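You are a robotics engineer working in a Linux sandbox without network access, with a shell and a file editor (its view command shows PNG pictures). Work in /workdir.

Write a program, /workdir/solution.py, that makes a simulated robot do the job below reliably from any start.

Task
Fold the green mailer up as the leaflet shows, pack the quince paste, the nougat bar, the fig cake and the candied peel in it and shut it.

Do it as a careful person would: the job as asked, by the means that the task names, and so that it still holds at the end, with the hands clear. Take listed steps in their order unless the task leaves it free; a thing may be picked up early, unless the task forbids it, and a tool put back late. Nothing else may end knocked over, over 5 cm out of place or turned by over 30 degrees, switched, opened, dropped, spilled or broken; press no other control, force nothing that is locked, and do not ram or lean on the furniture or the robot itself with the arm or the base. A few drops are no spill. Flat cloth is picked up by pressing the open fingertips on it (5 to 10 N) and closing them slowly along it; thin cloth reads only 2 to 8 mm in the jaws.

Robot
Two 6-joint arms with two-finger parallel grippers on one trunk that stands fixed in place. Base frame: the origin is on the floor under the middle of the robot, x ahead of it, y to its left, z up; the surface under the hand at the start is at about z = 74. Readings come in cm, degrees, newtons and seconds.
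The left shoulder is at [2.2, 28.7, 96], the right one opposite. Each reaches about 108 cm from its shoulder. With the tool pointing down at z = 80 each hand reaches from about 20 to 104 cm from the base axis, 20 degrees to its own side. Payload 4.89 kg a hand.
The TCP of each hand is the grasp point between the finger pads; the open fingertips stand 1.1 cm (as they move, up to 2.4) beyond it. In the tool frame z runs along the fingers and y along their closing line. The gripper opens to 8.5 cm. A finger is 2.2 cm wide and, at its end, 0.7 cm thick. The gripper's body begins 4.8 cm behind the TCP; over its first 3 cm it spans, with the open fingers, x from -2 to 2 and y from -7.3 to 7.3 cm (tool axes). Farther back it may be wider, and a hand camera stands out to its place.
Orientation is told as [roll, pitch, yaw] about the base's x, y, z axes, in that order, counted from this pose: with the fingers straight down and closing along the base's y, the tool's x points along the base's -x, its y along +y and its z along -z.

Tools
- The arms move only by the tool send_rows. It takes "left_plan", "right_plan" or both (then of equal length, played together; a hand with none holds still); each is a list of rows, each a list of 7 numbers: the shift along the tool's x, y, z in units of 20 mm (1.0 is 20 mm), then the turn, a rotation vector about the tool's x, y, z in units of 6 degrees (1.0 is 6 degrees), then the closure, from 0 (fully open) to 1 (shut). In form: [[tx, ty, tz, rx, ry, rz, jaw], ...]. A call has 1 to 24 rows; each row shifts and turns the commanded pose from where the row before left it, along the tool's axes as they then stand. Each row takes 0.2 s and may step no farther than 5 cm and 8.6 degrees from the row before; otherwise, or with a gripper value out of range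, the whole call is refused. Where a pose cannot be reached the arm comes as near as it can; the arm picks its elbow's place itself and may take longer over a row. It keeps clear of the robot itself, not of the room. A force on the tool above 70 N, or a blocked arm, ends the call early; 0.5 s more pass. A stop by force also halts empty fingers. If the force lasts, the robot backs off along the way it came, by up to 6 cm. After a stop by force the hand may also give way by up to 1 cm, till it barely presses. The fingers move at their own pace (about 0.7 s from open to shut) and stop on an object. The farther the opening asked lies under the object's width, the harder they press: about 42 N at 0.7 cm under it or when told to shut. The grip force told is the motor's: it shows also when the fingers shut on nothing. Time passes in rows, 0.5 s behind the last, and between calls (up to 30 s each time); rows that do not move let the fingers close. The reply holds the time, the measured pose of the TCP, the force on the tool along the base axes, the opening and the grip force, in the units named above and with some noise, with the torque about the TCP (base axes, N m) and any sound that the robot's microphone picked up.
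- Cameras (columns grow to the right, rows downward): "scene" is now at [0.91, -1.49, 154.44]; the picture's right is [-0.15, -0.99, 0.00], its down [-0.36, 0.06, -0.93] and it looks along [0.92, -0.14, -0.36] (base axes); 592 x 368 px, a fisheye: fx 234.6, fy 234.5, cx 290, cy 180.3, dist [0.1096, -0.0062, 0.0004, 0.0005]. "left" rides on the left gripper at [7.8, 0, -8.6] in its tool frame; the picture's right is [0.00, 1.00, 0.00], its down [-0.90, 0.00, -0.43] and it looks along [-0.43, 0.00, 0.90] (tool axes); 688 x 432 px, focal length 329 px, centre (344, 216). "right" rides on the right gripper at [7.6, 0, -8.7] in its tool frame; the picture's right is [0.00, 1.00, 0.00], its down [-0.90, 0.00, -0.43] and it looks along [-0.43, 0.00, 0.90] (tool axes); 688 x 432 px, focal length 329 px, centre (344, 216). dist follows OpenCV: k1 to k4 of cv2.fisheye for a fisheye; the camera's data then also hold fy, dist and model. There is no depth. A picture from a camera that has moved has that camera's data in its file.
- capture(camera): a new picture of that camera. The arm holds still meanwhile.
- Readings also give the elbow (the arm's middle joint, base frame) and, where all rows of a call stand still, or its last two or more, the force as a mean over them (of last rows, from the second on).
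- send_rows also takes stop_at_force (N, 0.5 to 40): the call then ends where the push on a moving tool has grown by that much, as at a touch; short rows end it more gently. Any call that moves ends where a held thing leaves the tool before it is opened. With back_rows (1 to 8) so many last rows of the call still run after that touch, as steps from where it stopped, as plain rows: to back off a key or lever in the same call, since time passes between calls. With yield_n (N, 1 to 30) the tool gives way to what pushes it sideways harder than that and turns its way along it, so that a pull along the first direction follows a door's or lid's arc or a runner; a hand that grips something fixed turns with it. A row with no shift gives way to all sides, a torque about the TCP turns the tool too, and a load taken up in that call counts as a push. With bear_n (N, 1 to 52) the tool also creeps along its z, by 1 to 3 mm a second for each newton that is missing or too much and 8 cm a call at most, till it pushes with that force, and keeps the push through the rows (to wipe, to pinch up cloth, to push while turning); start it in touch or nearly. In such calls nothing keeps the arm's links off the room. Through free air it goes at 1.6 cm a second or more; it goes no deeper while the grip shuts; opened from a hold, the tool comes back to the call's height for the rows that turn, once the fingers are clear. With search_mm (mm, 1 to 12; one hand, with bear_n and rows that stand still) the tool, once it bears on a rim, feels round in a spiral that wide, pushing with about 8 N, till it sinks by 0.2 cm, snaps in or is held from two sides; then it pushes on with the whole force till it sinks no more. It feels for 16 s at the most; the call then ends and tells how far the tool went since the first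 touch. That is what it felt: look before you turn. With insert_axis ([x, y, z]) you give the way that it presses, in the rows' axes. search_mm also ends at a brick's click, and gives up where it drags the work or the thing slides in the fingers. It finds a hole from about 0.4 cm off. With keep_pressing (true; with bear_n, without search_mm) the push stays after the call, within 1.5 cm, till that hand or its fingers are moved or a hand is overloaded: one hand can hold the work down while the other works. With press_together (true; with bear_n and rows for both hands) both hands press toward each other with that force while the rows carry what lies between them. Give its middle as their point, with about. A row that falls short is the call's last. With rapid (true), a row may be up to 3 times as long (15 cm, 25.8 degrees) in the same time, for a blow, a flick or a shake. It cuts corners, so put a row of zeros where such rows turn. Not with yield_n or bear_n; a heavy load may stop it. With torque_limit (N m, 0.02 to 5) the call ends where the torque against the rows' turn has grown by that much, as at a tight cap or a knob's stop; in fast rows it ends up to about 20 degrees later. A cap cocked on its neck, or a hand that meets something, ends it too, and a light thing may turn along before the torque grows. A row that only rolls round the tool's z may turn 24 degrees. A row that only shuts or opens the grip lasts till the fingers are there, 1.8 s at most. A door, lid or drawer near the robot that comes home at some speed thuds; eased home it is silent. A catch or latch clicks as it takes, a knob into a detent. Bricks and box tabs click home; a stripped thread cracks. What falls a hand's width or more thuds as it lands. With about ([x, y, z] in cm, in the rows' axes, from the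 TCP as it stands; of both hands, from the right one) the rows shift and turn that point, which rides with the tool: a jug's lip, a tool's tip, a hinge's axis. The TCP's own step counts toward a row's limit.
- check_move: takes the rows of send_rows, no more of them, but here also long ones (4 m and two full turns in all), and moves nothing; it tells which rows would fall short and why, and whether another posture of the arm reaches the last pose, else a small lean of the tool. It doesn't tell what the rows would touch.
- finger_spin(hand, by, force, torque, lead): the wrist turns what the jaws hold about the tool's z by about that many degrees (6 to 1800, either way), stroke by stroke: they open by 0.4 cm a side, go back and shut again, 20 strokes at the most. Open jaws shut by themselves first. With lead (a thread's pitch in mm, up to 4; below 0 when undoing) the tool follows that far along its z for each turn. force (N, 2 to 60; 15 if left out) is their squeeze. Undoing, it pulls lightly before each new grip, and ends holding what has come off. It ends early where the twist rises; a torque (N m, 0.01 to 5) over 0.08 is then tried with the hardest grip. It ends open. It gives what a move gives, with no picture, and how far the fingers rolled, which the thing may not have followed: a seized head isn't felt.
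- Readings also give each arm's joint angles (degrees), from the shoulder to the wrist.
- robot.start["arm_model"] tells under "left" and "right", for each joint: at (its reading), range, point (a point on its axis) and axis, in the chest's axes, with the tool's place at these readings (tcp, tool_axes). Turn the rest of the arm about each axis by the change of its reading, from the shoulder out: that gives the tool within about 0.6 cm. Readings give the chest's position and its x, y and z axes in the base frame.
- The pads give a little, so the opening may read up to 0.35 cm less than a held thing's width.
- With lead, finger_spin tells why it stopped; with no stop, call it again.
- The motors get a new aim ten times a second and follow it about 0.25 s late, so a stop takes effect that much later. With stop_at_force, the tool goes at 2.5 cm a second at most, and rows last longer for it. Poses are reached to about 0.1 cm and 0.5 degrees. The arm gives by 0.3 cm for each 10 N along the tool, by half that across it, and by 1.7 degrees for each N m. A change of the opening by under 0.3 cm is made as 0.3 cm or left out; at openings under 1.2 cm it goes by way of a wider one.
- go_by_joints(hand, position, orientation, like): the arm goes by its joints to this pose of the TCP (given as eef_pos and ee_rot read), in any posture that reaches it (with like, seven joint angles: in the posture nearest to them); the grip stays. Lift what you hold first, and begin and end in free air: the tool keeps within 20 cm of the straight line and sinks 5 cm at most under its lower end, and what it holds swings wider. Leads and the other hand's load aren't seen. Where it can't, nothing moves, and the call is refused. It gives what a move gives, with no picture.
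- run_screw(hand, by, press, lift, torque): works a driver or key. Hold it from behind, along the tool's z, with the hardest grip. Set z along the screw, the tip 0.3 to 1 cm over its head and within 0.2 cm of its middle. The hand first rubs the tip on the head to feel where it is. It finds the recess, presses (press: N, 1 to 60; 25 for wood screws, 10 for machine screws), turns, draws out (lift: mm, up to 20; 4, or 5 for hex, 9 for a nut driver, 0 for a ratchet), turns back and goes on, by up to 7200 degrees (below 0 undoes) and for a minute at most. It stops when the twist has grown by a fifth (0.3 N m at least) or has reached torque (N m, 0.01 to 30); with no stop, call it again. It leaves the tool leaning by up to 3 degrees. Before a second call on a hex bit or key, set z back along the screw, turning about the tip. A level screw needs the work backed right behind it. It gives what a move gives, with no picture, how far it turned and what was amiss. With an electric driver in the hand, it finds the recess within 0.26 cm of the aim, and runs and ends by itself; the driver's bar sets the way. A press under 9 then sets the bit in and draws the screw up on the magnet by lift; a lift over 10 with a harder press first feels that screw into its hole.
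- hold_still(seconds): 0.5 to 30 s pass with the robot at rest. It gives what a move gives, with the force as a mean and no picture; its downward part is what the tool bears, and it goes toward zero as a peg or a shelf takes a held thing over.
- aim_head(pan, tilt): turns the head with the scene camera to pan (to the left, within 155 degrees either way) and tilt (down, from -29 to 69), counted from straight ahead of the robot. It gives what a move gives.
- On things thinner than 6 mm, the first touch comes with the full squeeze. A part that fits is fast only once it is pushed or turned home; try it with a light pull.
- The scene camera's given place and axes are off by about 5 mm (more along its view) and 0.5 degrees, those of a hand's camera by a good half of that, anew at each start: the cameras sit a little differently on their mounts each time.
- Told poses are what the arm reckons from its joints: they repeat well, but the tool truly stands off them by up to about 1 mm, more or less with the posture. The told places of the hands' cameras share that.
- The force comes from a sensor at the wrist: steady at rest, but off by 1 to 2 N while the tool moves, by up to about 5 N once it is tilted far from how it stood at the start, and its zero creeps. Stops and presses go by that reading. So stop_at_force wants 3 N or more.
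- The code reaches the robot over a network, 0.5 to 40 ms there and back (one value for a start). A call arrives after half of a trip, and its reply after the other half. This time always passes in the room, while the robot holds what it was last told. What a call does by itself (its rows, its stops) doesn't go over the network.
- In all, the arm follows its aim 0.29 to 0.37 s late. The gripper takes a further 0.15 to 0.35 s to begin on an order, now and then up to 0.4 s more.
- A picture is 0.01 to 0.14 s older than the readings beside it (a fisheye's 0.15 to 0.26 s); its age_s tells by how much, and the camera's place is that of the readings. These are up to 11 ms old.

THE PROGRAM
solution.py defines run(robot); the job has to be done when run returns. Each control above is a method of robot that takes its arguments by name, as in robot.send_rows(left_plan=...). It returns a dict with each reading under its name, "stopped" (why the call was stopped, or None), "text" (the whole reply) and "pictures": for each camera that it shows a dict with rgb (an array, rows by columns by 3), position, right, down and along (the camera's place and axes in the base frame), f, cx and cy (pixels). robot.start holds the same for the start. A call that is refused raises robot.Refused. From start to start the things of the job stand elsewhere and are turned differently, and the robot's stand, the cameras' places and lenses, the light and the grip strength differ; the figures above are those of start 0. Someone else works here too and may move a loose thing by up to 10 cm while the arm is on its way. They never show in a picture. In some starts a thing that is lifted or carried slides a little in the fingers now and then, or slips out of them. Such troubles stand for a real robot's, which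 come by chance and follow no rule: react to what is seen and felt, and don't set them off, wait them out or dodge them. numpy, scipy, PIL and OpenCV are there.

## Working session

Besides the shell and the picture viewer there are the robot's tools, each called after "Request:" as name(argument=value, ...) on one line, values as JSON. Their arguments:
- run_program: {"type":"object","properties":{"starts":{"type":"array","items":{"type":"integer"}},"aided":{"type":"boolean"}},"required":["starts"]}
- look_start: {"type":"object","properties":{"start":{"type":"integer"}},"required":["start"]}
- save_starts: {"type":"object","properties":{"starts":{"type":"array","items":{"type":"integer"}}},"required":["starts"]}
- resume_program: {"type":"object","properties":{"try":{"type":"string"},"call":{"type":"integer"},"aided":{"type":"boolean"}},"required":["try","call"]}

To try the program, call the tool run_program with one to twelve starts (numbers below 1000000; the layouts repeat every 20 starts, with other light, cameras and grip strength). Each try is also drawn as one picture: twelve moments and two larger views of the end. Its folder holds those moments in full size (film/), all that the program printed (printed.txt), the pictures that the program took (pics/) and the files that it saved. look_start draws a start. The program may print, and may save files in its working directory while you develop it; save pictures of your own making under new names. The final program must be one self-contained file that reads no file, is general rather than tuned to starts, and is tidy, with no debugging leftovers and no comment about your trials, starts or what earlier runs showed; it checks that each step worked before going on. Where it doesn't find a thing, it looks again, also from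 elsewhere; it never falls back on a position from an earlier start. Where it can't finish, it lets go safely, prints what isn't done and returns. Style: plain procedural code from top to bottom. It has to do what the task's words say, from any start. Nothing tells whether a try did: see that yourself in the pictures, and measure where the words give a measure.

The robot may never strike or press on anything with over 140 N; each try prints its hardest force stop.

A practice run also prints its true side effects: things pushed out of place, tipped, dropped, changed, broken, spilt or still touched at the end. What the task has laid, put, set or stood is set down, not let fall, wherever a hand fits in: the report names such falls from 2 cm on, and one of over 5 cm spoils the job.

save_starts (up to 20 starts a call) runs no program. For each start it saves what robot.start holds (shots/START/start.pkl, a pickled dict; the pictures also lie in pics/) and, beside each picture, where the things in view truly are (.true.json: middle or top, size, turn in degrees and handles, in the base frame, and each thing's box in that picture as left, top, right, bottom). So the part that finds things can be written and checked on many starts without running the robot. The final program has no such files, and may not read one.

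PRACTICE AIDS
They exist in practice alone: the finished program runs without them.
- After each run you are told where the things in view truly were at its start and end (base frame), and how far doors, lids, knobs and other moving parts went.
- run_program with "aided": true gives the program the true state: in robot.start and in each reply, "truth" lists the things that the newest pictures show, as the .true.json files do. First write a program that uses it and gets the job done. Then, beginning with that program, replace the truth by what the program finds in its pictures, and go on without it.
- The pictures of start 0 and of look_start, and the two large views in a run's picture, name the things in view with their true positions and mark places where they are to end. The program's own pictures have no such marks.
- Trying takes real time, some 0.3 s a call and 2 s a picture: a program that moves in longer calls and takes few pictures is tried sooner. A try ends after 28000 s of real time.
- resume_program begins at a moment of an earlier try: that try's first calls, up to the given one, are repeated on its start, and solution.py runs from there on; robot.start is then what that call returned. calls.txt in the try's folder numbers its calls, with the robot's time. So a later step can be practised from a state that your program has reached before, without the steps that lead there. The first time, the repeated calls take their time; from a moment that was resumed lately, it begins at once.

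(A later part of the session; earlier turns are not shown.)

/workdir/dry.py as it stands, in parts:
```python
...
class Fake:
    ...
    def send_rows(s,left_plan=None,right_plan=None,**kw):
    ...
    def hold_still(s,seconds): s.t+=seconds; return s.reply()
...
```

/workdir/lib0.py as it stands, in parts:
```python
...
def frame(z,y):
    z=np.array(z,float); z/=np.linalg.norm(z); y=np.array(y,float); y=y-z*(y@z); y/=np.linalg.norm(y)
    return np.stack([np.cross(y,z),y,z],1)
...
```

View /workdir/pics/tops.png

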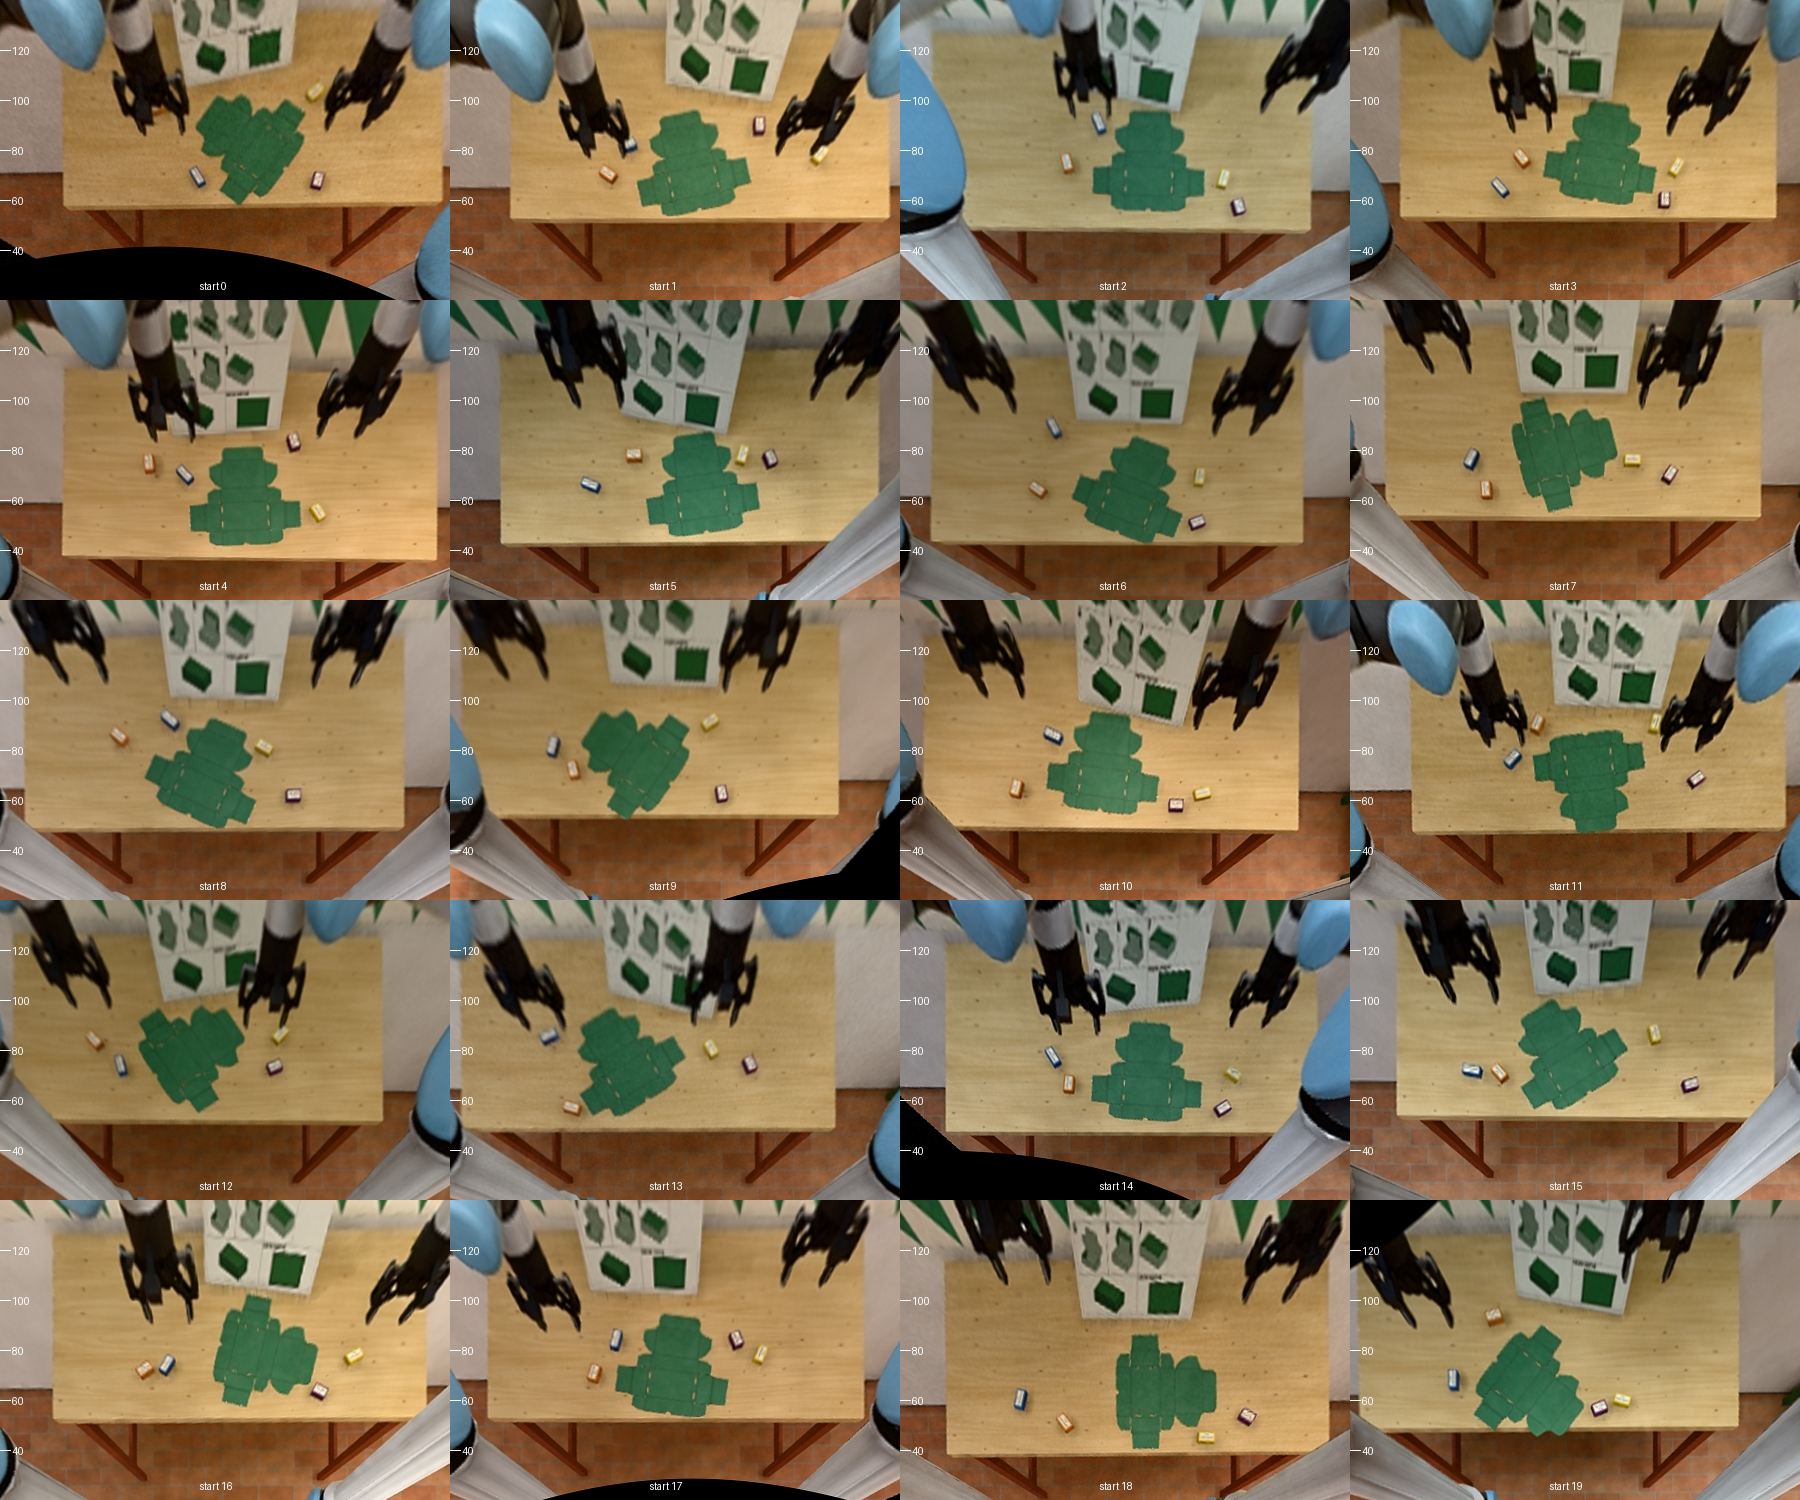

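```bash
cd /workdir; cat > p1_base.py <<'E'
"""Fold the green mailer, pack the four sweets in it and shut it.

Lengths are in cm and angles in degrees. The mailer's own frame has u to the right along the front wall,
v from the front wall to the lid and w up, with its origin on the table under the middle of the floor panel.
Work on one side is written for the right side (side = 1) and mirrored for the left (side = -1).
"""
import re

import cv2
import numpy as np
from scipy.spatial.transform import Rotation

U, V, W = np.eye(3)
TABLE = 74.0
OPEN = 8.5
HAND = {1: 'right', -1: 'left'}

# Tool axes with the fingers straight down, named after the side on which the hand camera stands.
CAMERA_FRONT = np.array([-V, -U, -W]).T
CAMERA_OUTSIDE = np.array([U, -V, -W]).T

# Length, width and height of each carton, and its colour as a range of hue.
SWEETS = {
    'quince paste': ((6.2, 4.0, 1.8), (12, 38)),
    'candied peel': ((6.4, 3.8, 1.7), (40, 68)),
    'fig cake': ((5.6, 4.2, 1.8), (275, 345)),
    'nougat bar': ((7.0, 3.4, 1.7), (195, 240)),
}

state = {}


class Trouble(Exception):
    """A step could not be carried out."""


# ---------------------------------------------------------------- geometry

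def vec(*values):
    return np.array(values, float)


def sin(angle):
    return np.sin(np.radians(angle))


def cos(angle):
    return np.cos(np.radians(angle))


def turn(axis, angle):
    return Rotation.from_rotvec(axis * np.radians(angle)).as_matrix()


def wrap(angle, period=360):
    return (angle + period / 2) % period - period / 2


def to_base(point, place=None):
    """A point of the mailer's frame in the base frame; place is the mailer's x, y and yaw."""
    x, y, yaw = state['place'] if place is None else place
    return vec(x, y, TABLE) + np.asarray(point, float) @ turn(W, yaw).T


def tip_length(gap):
    """How far the fingertips stand beyond the TCP at this opening."""
    return np.sqrt(5.75 ** 2 - (gap / 2 - 0.57) ** 2) - 3.32


def tip_radius(axes, direction):
    """Half the size of the shut fingertips along a direction."""
    return 1.1 * abs(direction @ axes[:, 0]) + 0.7 * abs(direction @ axes[:, 1])


def pose(tip, axes, gap=0.0, side=1, place=None, shut_to=None):
    """The hand's pose that has the middle of the fingertips at a point of the mailer's frame.

    With shut_to, the fingertips get there once the jaws have closed to that opening.
    """
    place = state['place'] if place is None else place
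    mirror = np.diag([side, 1, 1])
    axes = turn(W, place[2]) @ mirror @ axes @ np.diag([1, side, 1])
    length = tip_length(gap if shut_to is None else shut_to)
    return to_base(mirror @ np.asarray(tip, float), place) - length * axes[:, 2], axes, gap


def base_pose(tip, axes, gap=0.0, side=1):
    """As pose, in a frame that faces the robot: u is the distance to the side and v the base's x."""
    return pose(tip, axes, gap, side, place=(0, 0, -90))


def shifted(target, by=(0, 0, 0), back=0.0, gap=None):
    """A pose moved along the base's axes and drawn back along its own fingers."""
    position, axes, old_gap = target
    return position + np.asarray(by, float) - back * axes[:, 2], axes, old_gap if gap is None else gap


# ---------------------------------------------------------------- moving the arms

def measured(side):
    reply, hand = state['reply'], HAND[side]
    axes = Rotation.from_euler('xyz', reply[hand + '_ee_rot'], degrees=True).as_matrix() @ np.diag([-1, 1, -1])
    return vec(*reply[hand + '_eef_pos']), axes


def finger_gap(side):
    return state['reply'][HAND[side] + '_finger_gap']


def take_reply(reply):
    state['reply'] = reply
    state['clicks'] += sum(line.count('click') for line in reply['text'].splitlines() if line.startswith('heard'))


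def wait(seconds):
    take_reply(state['robot'].hold_still(seconds=seconds))


def between(start, goal, step, swing):
    """Even steps of both hands from one pair of poses to the next."""
    spin = {s: Rotation.from_matrix(start[s][1].T @ goal[s][1]).as_rotvec() for s in HAND}
    need = max(max(np.linalg.norm(goal[s][0] - start[s][0]) / step, np.degrees(np.linalg.norm(spin[s])) / swing)
               for s in HAND)
    count = max(1, int(np.ceil(need - 1e-6)))
    return [{s: (start[s][0] + (goal[s][0] - start[s][0]) * k / count,
                 start[s][1] @ Rotation.from_rotvec(spin[s] * k / count).as_matrix(), goal[s][2]) for s in HAND}
            for k in range(1, count + 1)]


def row(start, goal):
    shift = start[1].T @ (goal[0] - start[0]) / 2
    spin = np.degrees(Rotation.from_matrix(start[1].T @ goal[1]).as_rotvec()) / 6
    return [float(x) for x in (*shift, *spin, np.clip(1 - goal[2] / OPEN, 0, 1))]


def move(ways, step=4.0, swing=8.0, hold=0, touch=None, carrying=False):
    """Lead the hands, given as {side: pose or list of poses}, along their ways together.

    With touch, the move ends where it meets that force and True is returned.
    """
    ways = {s: way if isinstance(way, list) else [way] for s, way in ways.items()}
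    todo = [state['aim']]
    for k in range(max(map(len, ways.values()))):
        goal = {s: ways[s][min(k, len(ways[s]) - 1)] if s in ways else state['aim'][s] for s in HAND}
        todo += between(todo[-1], goal, step, swing)
    todo = todo[1:] + todo[-1:] * hold
    options = {'stop_at_force': touch} if touch else {}
    while todo:
        part = [state['aim']] + todo[:24]
        plans = {HAND[s] + '_plan': [row(a[s], b[s]) for a, b in zip(part, part[1:])] for s in HAND}
        take_reply(state['robot'].send_rows(**plans, **options))
        stopped, text = state['reply']['stopped'], state['reply']['text']
        if not stopped and not re.search('out of reach|short', text):
            state['aim'], todo = part[-1], todo[24:]
            continue
        found = re.search(r'row (\d+)', text)
        done = min(int(found.group(1)) if found else 1, len(part) - 1) - 1
        state['aim'] = {s: (*measured(s), todo[done][s][2]) for s in HAND}
        if stopped and 'held thing' in stopped and not carrying:
            # Card that slides between or off the fingers is no loss: go on.
            todo = between(state['aim'], todo[done], step, swing) + todo[done + 1:]
        elif stopped and touch and 'held thing' not in stopped:
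            return True
        else:
            raise Trouble(stopped or 'a pose is out of reach')
    return False


def set_jaws(side, gap):
    move({side: shifted(state['aim'][side], gap=gap)}, hold=4)


def look_pose(side):
    """High beside the mailer, with the hand camera on it."""
    return pose((16, -1, 27), turn(V, 17) @ CAMERA_OUTSIDE, OPEN, side)


def aside(side, gap=0.0):
    """Between the look pose and the work, clear of the lid."""
    return pose((25, -3, 19), turn(V, 20) @ CAMERA_FRONT, gap, side)
E
cat > p4_fold.py <<'E'
# ---------------------------------------------------------------- folding the box
# Creases spring back to about six tenths of their fold, so each is bent well past square and held a moment.

def pressing(side, point, axes, gap, depth):
    """Poses above, just over and pressed on the flat card; depth is the give of the arm."""
    lowest = 0.75 * tip_radius(axes, W) + abs(axes[2, 1]) * gap / 2
    return [pose((*point, 0.3 + lowest + height), axes, gap, side) for height in (6, 0.8, -depth)]


def under_front(u, radius, angle, clear, beyond):
    """The right fingers under the blank's front edge, when that is swung up about a crease radius behind it."""
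    axes = turn(U, 30) @ CAMERA_FRONT
    edge = vec(u, -11.37 + radius * (1 - cos(angle)), radius * sin(angle))
    return pose(edge + axes @ vec(1.1 + clear, 0, beyond), axes)


def pushing(crease, along, normal, distance, axes, side=1):
    """The shut fingers against the back of a panel that runs along from its crease and is pushed to normal."""
    return pose(crease + distance * along - (0.15 + tip_radius(axes, normal)) * normal, axes, 0, side)


def start_back_crease():
    """Lift the overhanging front of the blank about the back crease, so that the lid stays off the table."""
    hold = pressing(-1, (3, 8.7), turn(U, -20) @ turn(V, 35) @ CAMERA_OUTSIDE, 0, 0.6)
    move({-1: hold[:2], 1: [under_front(3, 17, 0, 1.2, beyond) for beyond in (-8, -2)]}, hold=1)
    move({-1: hold[2], 1: [under_front(3, 17, 0, 1.2, 3.2), under_front(3, 17, 0, 0.55, 3.6)]}, step=1, hold=1)
    move({1: shifted(state['aim'][1], 4 * W)}, step=0.8)
    move({1: [under_front(3, 17, angle, 0, 2) for angle in range(20, 71, 10)]}, step=2, hold=2)
    wait(4)
    move({1: [under_front(3, 17, angle, 0, 2) for angle in range(60, 19, -10)]
          + [under_front(3, 17, 10, 1.5, 0)]}, step=3)
    move({-1: shifted(hold[1], 3 * W, back=4), 1: under_front(3, 17, 10, 3, -6)}, step=1.5)


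def fold_front_wall():
    axes = turn(U, -33) @ CAMERA_FRONT
    hold = pressing(-1, (1, 1.6), axes, OPEN, 1.1)
    move({-1: [pose((8, 0, 19), turn(U, -15) @ CAMERA_FRONT, OPEN, -1), pose((1, 3.6, 9), axes, OPEN, -1),
               pose((1, 3, 6), axes, OPEN, -1)],
          1: [aside(1), under_front(2.4, 5.72, 0, 1.5, -4), under_front(2.4, 5.72, 0, 1.2, 3.2)]}, hold=1)
    move({-1: hold[1:]}, step=1, hold=1)
    move({1: under_front(2.4, 5.72, 0, 0.55, 3.6)}, step=0.5)
    move({1: shifted(state['aim'][1], 3.6 * W)}, step=0.6)

    def at(angle):
        if angle <= 60:
            return under_front(2.4, 5.72, angle, 0, 1.8)
        lean = turn(U, np.interp(angle, (60, 120), (30, 35))) @ CAMERA_FRONT
        return pushing(vec(2.4 * (150 - angle) / 90, -5.65, 0.15), vec(0, -cos(angle), sin(angle)),
                       vec(0, sin(angle), cos(angle)), 3.8, lean)

    move({1: [at(angle) for angle in range(30, 136, 15)]}, step=1)
    move({1: [at(145), at(152)]}, step=0.3, hold=2)
    wait(6)
    move({1: [at(angle) for angle in range(140, 59, -20)] + [pose((8, -14, 11), turn(U, 20) @ CAMERA_FRONT)]})
    move({-1: [pose((1, 3.6, 9), axes, OPEN, -1), pose((8, 0, 19), turn(U, -15) @ CAMERA_FRONT, OPEN, -1)]}, step=3)


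def fold_back_wall():
    """Swing the lid over from behind, then slide down it to bend the back crease alone."""
    start = min(state['folds']['back wall'], 80)
    slant, steep = turn(V, 45) @ CAMERA_FRONT, turn(V, 10) @ CAMERA_FRONT

    def at(angle, distance=19.6, axes=slant, u=6.5, clear=0.0):
        normal = vec(0, -sin(angle), cos(angle))
        crease = vec(u, 5.65, 0.15) - (clear + 3.4 * max(0, cos(angle))) * normal
        return pushing(crease, vec(0, cos(angle), sin(angle)), normal, distance, axes)

    hold = pressing(-1, (17.8, 0), turn(V, 30) @ CAMERA_OUTSIDE, OPEN, 0.9)
    move({-1: hold[:2], 1: [aside(1), shifted(at(start, u=19, clear=1), 5 * W), at(start, u=15, clear=1)]}, hold=1)
    move({-1: hold[2]}, step=0.6)
    move({1: at(start, clear=1)}, step=1.5)
    move({1: [at(angle) for angle in range(40, 131, 10) if angle > start] + [at(139, 17, steep, 2)]}, step=3, hold=1)
    move({1: [at(145, 12, steep, 1), at(150, 7, steep, 1), at(154, 5, steep, 1)]}, step=1.5)
    move({1: at(160, 4.8, steep, 1)}, step=0.3, hold=1)
    wait(6)
    move({1: [at(150, 7, steep, 1), at(143, 12, steep, 1), at(136, 17, steep, 2)]
          + [at(angle) for angle in (125, 110, 100, 90, 82)] + [pose((22, 9, 24), slant)]})
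    move({-1: shifted(hold[0], back=8)})


def front_pinch(side, gap=0.0, back=0.0, tip_up=0.0, u=3.5, w=2.8, lean=22):
    """This side's hand on the front wall; tip_up tips the box about its bottom edge on that side."""
    axes, pivot = turn(V, lean) @ CAMERA_OUTSIDE, vec(9.9, 0, 0)
    tip = vec(u, -5.7, w) - back * axes[:, 2]
    tipped = turn(V, tip_up)
    return pose(pivot + tipped @ (tip - pivot), tipped @ axes, gap, side, shut_to=0)


def grip_front(side, **where):
    move({side: [front_pinch(side, 4, 12, **where), front_pinch(side, 4, 4.5, **where)]})
    if move({side: front_pinch(side, 4, **where)}, step=1.5, touch=8):
        raise Trouble('the fingers met something over the front wall')
    set_jaws(side, 0)
    if not 0.15 < finger_gap(side) < 0.6:
        raise Trouble('the front wall is not between the fingers')


def let_go(side, gap=3.4, back=12):
    set_jaws(side, gap)
    move({side: shifted(state['aim'][side], back=back)}, step=3)


def fold_ears(side):
    """Fold the two ears of this side in over the floor, while the other hand holds the box."""
    axes = turn(V, 45) @ CAMERA_FRONT

    def at(wall, angle, w):
        return pushing(vec(9.5, 5.65 * wall, w), vec(cos(angle), -wall * sin(angle), 0),
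                       vec(-sin(angle), -wall * cos(angle), 0), 3.7, axes, side)

    grip_front(-side)
    for wall, name, lead in ((-1, 'front', [(20, -11, 10), (13, -11, 3)]),
                             (1, 'back', [(18.5, 0, 3), (18.5, 11, 2.6), (13.3, 11, 2.6)])):
        if state['folds'][f'{HAND[side]} {name} ear'] > 70:
            continue
        move({side: [aside(side)] + [pose(point, axes, 0, side) for point in lead]})
        move({side: [at(wall, angle, 2.6) for angle in (-35, 0, 20, 40, 60, 80, 100)]
              + [at(wall, 120, 2.2), at(wall, 135, 1.8), at(wall, 152, 1.4)]}, step=2.5, hold=2)
        wait(6)
        move({side: [at(wall, angle, 1.6) for angle in (120, 100, 80, 60)]
              + [pose((19, 3 * wall, 4), axes, 0, side)]}, step=3)
    move({side: aside(side)})
    let_go(-side)


def raise_side_wall(side):
    """Tip the box to get a finger under the side flap and crease its outer wall."""
    axes = turn(V, 48) @ CAMERA_FRONT

    def at(angle):
        return pushing(vec(9.83, 0, 0.15), vec(cos(angle), 0, sin(angle)), vec(-sin(angle), 0, cos(angle)),
                       10, axes, side)

    move({side: [aside(side), pose((27, 0, 3), axes, 0, side)]})
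    move({-side: [front_pinch(-side, tip_up=angle) for angle in (4, 8, 13)]}, step=1, swing=3, hold=1)
    move({side: pose((19.7, 0, 1.1), axes, 0, side)}, step=2)
    move({-side: [front_pinch(-side, tip_up=angle) for angle in (8, 4, 0)]}, step=1, swing=3, hold=1)
    move({side: [at(angle) for angle in (20, 30, 45, 60, 75, 90)]}, step=2, hold=1)
    move({side: [at(angle) for angle in (70, 50, 32)] + [pose((23, 0, 5), axes, 0, side)]}, step=3)


def roll_side_wall(side):
    """Roll the inner wall over the ears with the open jaws, and press its tabs into their slots."""
    def hand(lean):
        return turn(U, np.interp(lean, (34, 45), (9, 5))) @ turn(V, lean) @ CAMERA_FRONT

    def jaws(inner_tip, lean, gap):
        return pose(inner_tip + vec(cos(lean), 0, -sin(lean)) * gap / 2, hand(lean), gap, side)

    def lifting(angle):
        along, normal = vec(cos(angle), 0, sin(angle)), vec(-sin(angle), 0, cos(angle))
        return jaws(vec(10.22, 0, -0.24) + 9.8 * along - 0.2 * normal, 45, 5.5)

    def rolling(angle, lean, gap=None):
        top = vec(9.83 - 0.67 * sin(angle / 2), 0, 5.96 + 0.67 * cos(angle / 2))
        tip = top + 3.3 * vec(-sin(angle), 0, cos(angle)) + 0.15 * vec(cos(angle), 0, sin(angle))
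        tip += vec(0.5, 0, -0.5) * max(0, 1 - angle / 45)
        return jaws(tip, lean, gap or (9.98 - tip[0]) / cos(lean))

    def astride(w, gap, lean=0):
        return jaws(vec(9.98 - gap * cos(lean), 0, w + gap * sin(lean)), lean, gap)

    move({side: pose((22, 0, 4.5), hand(45), 5.5, side)}, hold=2)
    move({side: [lifting(angle) for angle in (45, 60, 75)] + [rolling(angle, 45, 5.5) for angle in (0, 20)]}, step=2)
    move({side: [rolling(angle, 45, 5.5) for angle in (40, 60, 75, 90)]}, step=1.5, hold=1)
    for angle, lean in ((112, 34), (135, 22)):
        move({side: rolling(angle, lean)}, step=1, swing=5, hold=2)
    move({side: [astride(3.2, 3.2, 10), astride(1.2, 3.4)]}, step=0.7, swing=5, hold=2)
    # Rising while the jaws close lifts the tabs over the floor, where they would jam.
    for w, gap in ((1.5, 2.8), (1.9, 2.3), (2.3, 1.8), (2.7, 1.3), (3.0, 1.0)):
        move({side: astride(w, gap)}, step=0.2, hold=2)
    set_jaws(side, 0)
    move({side: astride(3, 2)}, hold=3)
    move({side: [astride(8, 2), pose((9.4, 0, 8.5), hand(0), 0, side), pose((9.4, 0, 7), hand(0), 0, side)]},
         step=1.5, hold=2)
    move({side: pose((9.4, 0, 5.1), hand(0), 0, side)}, step=0.3, hold=2)
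    move({side: [pose((9.4, -1, 10), hand(0), 0, side), aside(side)]})


def fold_side(side):
    grip_front(-side)
    if state['folds'][f'{HAND[side]} outer wall'] < 30:
        raise_side_wall(side)
    else:
        move({side: [aside(side), pose((25, 0, 5), turn(V, 45) @ CAMERA_FRONT, 0, side)]})
    roll_side_wall(side)
    let_go(-side)


def slide_box(goal):
    """Slide the box over the table by its front wall."""
    grip_front(-1)
    state['place'] = goal
    move({-1: front_pinch(-1)}, step=1.2, swing=3, hold=1)
    let_go(-1)


E
cat > p6_lid.py <<'E'
# ---------------------------------------------------------------- shutting the lid

def lid_top(lean):
    """The middle of the tuck flap's crease, with the lid leaning forward from upright by this angle."""
    return vec(0, 5.65 - 10.94 * sin(lean), 5.95 + 10.94 * cos(lean))


def fold_wing(side):
    """Fold this side's wing forward, while the other hand pinches the lid from above."""
    upright = turn(V, 6) @ CAMERA_OUTSIDE
    pinch = pose((2, 5.6, 15.6), upright, 0, -side)
    move({-side: [shifted(pinch, back=11, gap=OPEN), shifted(pinch, back=0.5, gap=OPEN)]}, step=3, hold=1)
    move({-side: pinch}, hold=5)
    if not 0.15 < finger_gap(-side) < 0.6:
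        raise Trouble('the lid is not between the fingers')
    axes = turn(V, 50) @ CAMERA_FRONT

    def at(angle):
        return pushing(vec(8.7, 5.6, np.interp(angle, (95, 155), (12.6, 11.5))), vec(cos(angle), -sin(angle), 0),
                       vec(-sin(angle), -cos(angle), 0), 4, axes, side)

    move({side: [aside(side), pose((20, 10, 13), axes, 0, side), at(-35)]})
    move({side: [at(angle) for angle in (0, 20, 45, 70, 95, 120, 140, 158)]}, step=1, hold=2)
    wait(6)
    move({side: [at(angle) for angle in (130, 110, 90, 70)] + [pose((18, 1, 13), axes, 0, side), aside(side)]}, step=2)
    let_go(-side, gap=6, back=11)


FRONT_CORNER = dict(u=6, w=3.3, lean=30)


def fold_tuck():
    """Pinch the tuck flap and turn it forward about its crease, leaning the lid back to give the wrist room."""
    def at(fold, lean, gap=0.0, back=0.0):
        axes = turn(U, fold + lean) @ CAMERA_OUTSIDE
        return pose(lid_top(lean) + 3 * U - (1.7 + back) * axes[:, 2], axes, gap, shut_to=0)

    fold = max(0.0, state['folds']['tuck flap'])
    grip_front(-1, **FRONT_CORNER)
    move({1: [at(fold, 0, OPEN, 8), at(fold, 0, OPEN, 0.5)]}, step=3, hold=1)
    move({1: at(fold, 0)}, hold=5)
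    if not 0.15 < finger_gap(1) < 0.6:
        raise Trouble('the tuck flap is not between the fingers')
    move({1: [at(*p) for p in np.linspace((fold, 0), (124, -44), 13)]}, swing=5, hold=1)
    wait(6)
    move({1: [at(*p) for p in np.linspace((114, -44), (71, -13), 7)]}, swing=5)
    let_go(1, gap=4.2, back=7)
    move({1: pose((8, -4, 26), turn(U, 30) @ CAMERA_OUTSIDE, OPEN)})
    let_go(-1)


def shut_lid():
    """Carry the lid down with the jaws astride its top corner, one finger on the lid and one on the tuck flap."""
    def hand(pitch, far_tip, gap):
        axes = turn(U, pitch) @ CAMERA_OUTSIDE
        return pose(far_tip + axes[:, 1] * gap / 2, axes, gap)

    def behind(lean, v=0.0, w=0.0):
        return hand(-20, lid_top(lean) + vec(1, 0.15 + v, w - 1.3), OPEN)

    def astride(lean, fold, reach=3.2):
        pitch = max(-20, lean - (180 - fold) / 2)
        spread = pitch - lean + 180 - fold
        gap = reach * (sin(spread) + cos(spread) * sin(lean - pitch) / cos(lean - pitch)) + 0.3
        near_tip = lid_top(lean) + turn(U, lean + fold) @ vec(1, 0.15, reach)
        return hand(pitch, near_tip + turn(U, pitch) @ V * gap, gap)

    def on_lid(lean, pitch, gap):
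        return hand(pitch, vec(1, 5.65, 5.95) + turn(U, lean) @ vec(0, 0.15, 7.75), gap)

    def backstop(v=0.0, w=0.0):
        axes = turn(W, 35) @ turn(V, 55) @ CAMERA_FRONT
        return pose((-1, 5.8 + tip_radius(axes, V) + v, 2.8 + w), axes, 0, -1)

    lean = state['folds']['back wall'] + state['folds']['lid'] - 90
    grip_front(-1, **FRONT_CORNER)
    move({1: [behind(lean, 2.5, 8), behind(lean, 2.5)]}, step=3, hold=1)
    move({1: [behind(angle) for angle in np.linspace(lean, 12, 4)]}, step=1, hold=1)
    for step in ((13, 72, 4.3), (14, 82, 4.2), (15, 92, 4.0), (16, 102, 3.7), (17, 111, 3.3)):
        move({1: astride(*step)}, step=0.7, swing=4, hold=3)
    let_go(-1, back=10)
    beside = pose((24, 8, 17), turn(W, 20) @ turn(V, 40) @ CAMERA_FRONT, 0, -1)
    move({-1: [aside(-1), beside, backstop(6, 3), backstop(1.5)]})
    move({-1: backstop()}, step=0.5, hold=1)
    move({1: [astride(angle, 111) for angle in (26, 35, 44, 53)]}, step=0.7, swing=4)
    if move({1: [astride(angle, 111) for angle in (59, 65, 71)]}, step=0.4, swing=4, hold=1, touch=9):
        raise Trouble('the lid met something on its way down')
    move({1: [on_lid(72, 24, 4.2), on_lid(74, 10, 4.6)]}, step=0.5, swing=4)
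    move({1: [on_lid(angle, 5, 5.5) for angle in (80, 86, 93)]}, step=0.3, swing=4, touch=14)
    wait(4)
    move({1: shifted(state['aim'][1], 8 * W), -1: [backstop(5, 3), beside]}, step=3)


E
```

```text
(no output)
```

```bash
cd /workdir && ls -la && cat p1_base.py
```

```text
total 2748
drwxr-xr-x  6 agent agent   4096 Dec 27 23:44 .
drwxr-xr-x 22 root  root    4096 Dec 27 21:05 ..
-rw-r--r--  1 agent agent   1773 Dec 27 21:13 cam.py
-rw-r--r--  1 agent agent    316 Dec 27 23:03 d1.py
-rw-r--r--  1 agent agent   5554 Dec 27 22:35 dry.py
-rw-r--r--  1 agent agent    450 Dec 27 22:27 e1.py
-rw-r--r--  1 agent agent 892300 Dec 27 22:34 hv0.pkl
-rw-r--r--  1 agent agent 892300 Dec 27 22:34 hv1.pkl
-rw-r--r--  1 agent agent 892300 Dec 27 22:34 hv2.pkl
-rwxr-xr-x  1 agent agent    105 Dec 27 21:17 last.sh
-rw-r--r--  1 agent agent   5127 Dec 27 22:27 lib0.py
-rw-r--r--  1 agent agent   1208 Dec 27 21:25 mont.py
-rw-r--r--  1 agent agent  15858 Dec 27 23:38 ops.py
-rw-r--r--  1 agent agent  15322 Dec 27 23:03 ops_old.py
-rw-r--r--  1 agent agent    961 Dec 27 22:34 ov.py
-rw-r--r--  1 agent agent   6771 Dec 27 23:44 p1_base.py
-rw-r--r--  1 agent agent   9891 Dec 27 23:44 p4_fold.py
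-rw-r--r--  1 agent agent   4487 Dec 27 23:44 p6_lid.py
drwxr-xr-x  2 agent agent   4096 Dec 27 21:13 pics
drwxr-xr-x 45 agent agent   4096 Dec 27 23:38 runs
drwxr-xr-x 22 agent agent   4096 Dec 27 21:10 shots
-rw-r--r--  1 agent agent    211 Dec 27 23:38 solution.py
drwxr-xr-x  3 agent agent   4096 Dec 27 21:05 start0
-rw-r--r--  1 agent agent    628 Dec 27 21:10 summ.py
"""Fold the green mailer, pack the four sweets in it and shut it.

Lengths are in cm and angles in degrees. The mailer's own frame has u to the right along the front wall,
v from the front wall to the lid and w up, with its origin on the table under the middle of the floor panel.
Work on one side is written for the right side (side = 1) and mirrored for the left (side = -1).
"""
import re

import cv2
import numpy as np
from scipy.spatial.transform import Rotation

U, V, W = np.eye(3)
TABLE = 74.0
OPEN = 8.5
HAND = {1: 'right', -1: 'left'}

# Tool axes with the fingers straight down, named after the side on which the hand camera stands.
CAMERA_FRONT = np.array([-V, -U, -W]).T
CAMERA_OUTSIDE = np.array([U, -V, -W]).T

# Length, width and height of each carton, and its colour as a range of hue.
SWEETS = {
    'quince paste': ((6.2, 4.0, 1.8), (12, 38)),
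    'candied peel': ((6.4, 3.8, 1.7), (40, 68)),
    'fig cake': ((5.6, 4.2, 1.8), (275, 345)),
    'nougat bar': ((7.0, 3.4, 1.7), (195, 240)),
}

state = {}


class Trouble(Exception):
    """A step could not be carried out."""


# ---------------------------------------------------------------- geometry

def vec(*values):
    return np.array(values, float)


def sin(angle):
    return np.sin(np.radians(angle))


def cos(angle):
    return np.cos(np.radians(angle))


def turn(axis, angle):
    return Rotation.from_rotvec(axis * np.radians(angle)).as_matrix()


def wrap(angle, period=360):
    return (angle + period / 2) % period - period / 2


def to_base(point, place=None):
    """A point of the mailer's frame in the base frame; place is the mailer's x, y and yaw."""
    x, y, yaw = state['place'] if place is None else place
    return vec(x, y, TABLE) + np.asarray(point, float) @ turn(W, yaw).T


def tip_length(gap):
    """How far the fingertips stand beyond the TCP at this opening."""
    return np.sqrt(5.75 ** 2 - (gap / 2 - 0.57) ** 2) - 3.32


def tip_radius(axes, direction):
    """Half the size of the shut fingertips along a direction."""
    return 1.1 * abs(direction @ axes[:, 0]) + 0.7 * abs(direction @ axes[:, 1])


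def pose(tip, axes, gap=0.0, side=1, place=None, shut_to=None):
    """The hand's pose that has the middle of the fingertips at a point of the mailer's frame.

    With shut_to, the fingertips get there once the jaws have closed to that opening.
    """
    place = state['place'] if place is None else place
    mirror = np.diag([side, 1, 1])
    axes = turn(W, place[2]) @ mirror @ axes @ np.diag([1, side, 1])
    length = tip_length(gap if shut_to is None else shut_to)
    return to_base(mirror @ np.asarray(tip, float), place) - length * axes[:, 2], axes, gap


def base_pose(tip, axes, gap=0.0, side=1):
    """As pose, in a frame that faces the robot: u is the distance to the side and v the base's x."""
    return pose(tip, axes, gap, side, place=(0, 0, -90))


def shifted(target, by=(0, 0, 0), back=0.0, gap=None):
    """A pose moved along the base's axes and drawn back along its own fingers."""
    position, axes, old_gap = target
    return position + np.asarray(by, float) - back * axes[:, 2], axes, old_gap if gap is None else gap


# ---------------------------------------------------------------- moving the arms

def measured(side):
    reply, hand = state['reply'], HAND[side]
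    axes = Rotation.from_euler('xyz', reply[hand + '_ee_rot'], degrees=True).as_matrix() @ np.diag([-1, 1, -1])
    return vec(*reply[hand + '_eef_pos']), axes


def finger_gap(side):
    return state['reply'][HAND[side] + '_finger_gap']


def take_reply(reply):
    state['reply'] = reply
    state['clicks'] += sum(line.count('click') for line in reply['text'].splitlines() if line.startswith('heard'))


def wait(seconds):
    take_reply(state['robot'].hold_still(seconds=seconds))


def between(start, goal, step, swing):
    """Even steps of both hands from one pair of poses to the next."""
    spin = {s: Rotation.from_matrix(start[s][1].T @ goal[s][1]).as_rotvec() for s in HAND}
    need = max(max(np.linalg.norm(goal[s][0] - start[s][0]) / step, np.degrees(np.linalg.norm(spin[s])) / swing)
               for s in HAND)
    count = max(1, int(np.ceil(need - 1e-6)))
    return [{s: (start[s][0] + (goal[s][0] - start[s][0]) * k / count,
                 start[s][1] @ Rotation.from_rotvec(spin[s] * k / count).as_matrix(), goal[s][2]) for s in HAND}
            for k in range(1, count + 1)]


def row(start, goal):
    shift = start[1].T @ (goal[0] - start[0]) / 2
    spin = np.degrees(Rotation.from_matrix(start[1].T @ goal[1]).as_rotvec()) / 6
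    return [float(x) for x in (*shift, *spin, np.clip(1 - goal[2] / OPEN, 0, 1))]


def move(ways, step=4.0, swing=8.0, hold=0, touch=None, carrying=False):
    """Lead the hands, given as {side: pose or list of poses}, along their ways together.

    With touch, the move ends where it meets that force and True is returned.
    """
    ways = {s: way if isinstance(way, list) else [way] for s, way in ways.items()}
    todo = [state['aim']]
    for k in range(max(map(len, ways.values()))):
        goal = {s: ways[s][min(k, len(ways[s]) - 1)] if s in ways else state['aim'][s] for s in HAND}
        todo += between(todo[-1], goal, step, swing)
    todo = todo[1:] + todo[-1:] * hold
    options = {'stop_at_force': touch} if touch else {}
    while todo:
        part = [state['aim']] + todo[:24]
        plans = {HAND[s] + '_plan': [row(a[s], b[s]) for a, b in zip(part, part[1:])] for s in HAND}
        take_reply(state['robot'].send_rows(**plans, **options))
        stopped, text = state['reply']['stopped'], state['reply']['text']
        if not stopped and not re.search('out of reach|short', text):
            state['aim'], todo = part[-1], todo[24:]
            continue
        found = re.search(r'row (\d+)', text)
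        done = min(int(found.group(1)) if found else 1, len(part) - 1) - 1
        state['aim'] = {s: (*measured(s), todo[done][s][2]) for s in HAND}
        if stopped and 'held thing' in stopped and not carrying:
            # Card that slides between or off the fingers is no loss: go on.
            todo = between(state['aim'], todo[done], step, swing) + todo[done + 1:]
        elif stopped and touch and 'held thing' not in stopped:
            return True
        else:
            raise Trouble(stopped or 'a pose is out of reach')
    return False


def set_jaws(side, gap):
    move({side: shifted(state['aim'][side], gap=gap)}, hold=4)


def look_pose(side):
    """High beside the mailer, with the hand camera on it."""
    return pose((16, -1, 27), turn(V, 17) @ CAMERA_OUTSIDE, OPEN, side)


def aside(side, gap=0.0):
    """Between the look pose and the work, clear of the lid."""
    return pose((25, -3, 19), turn(V, 20) @ CAMERA_FRONT, gap, side)
```

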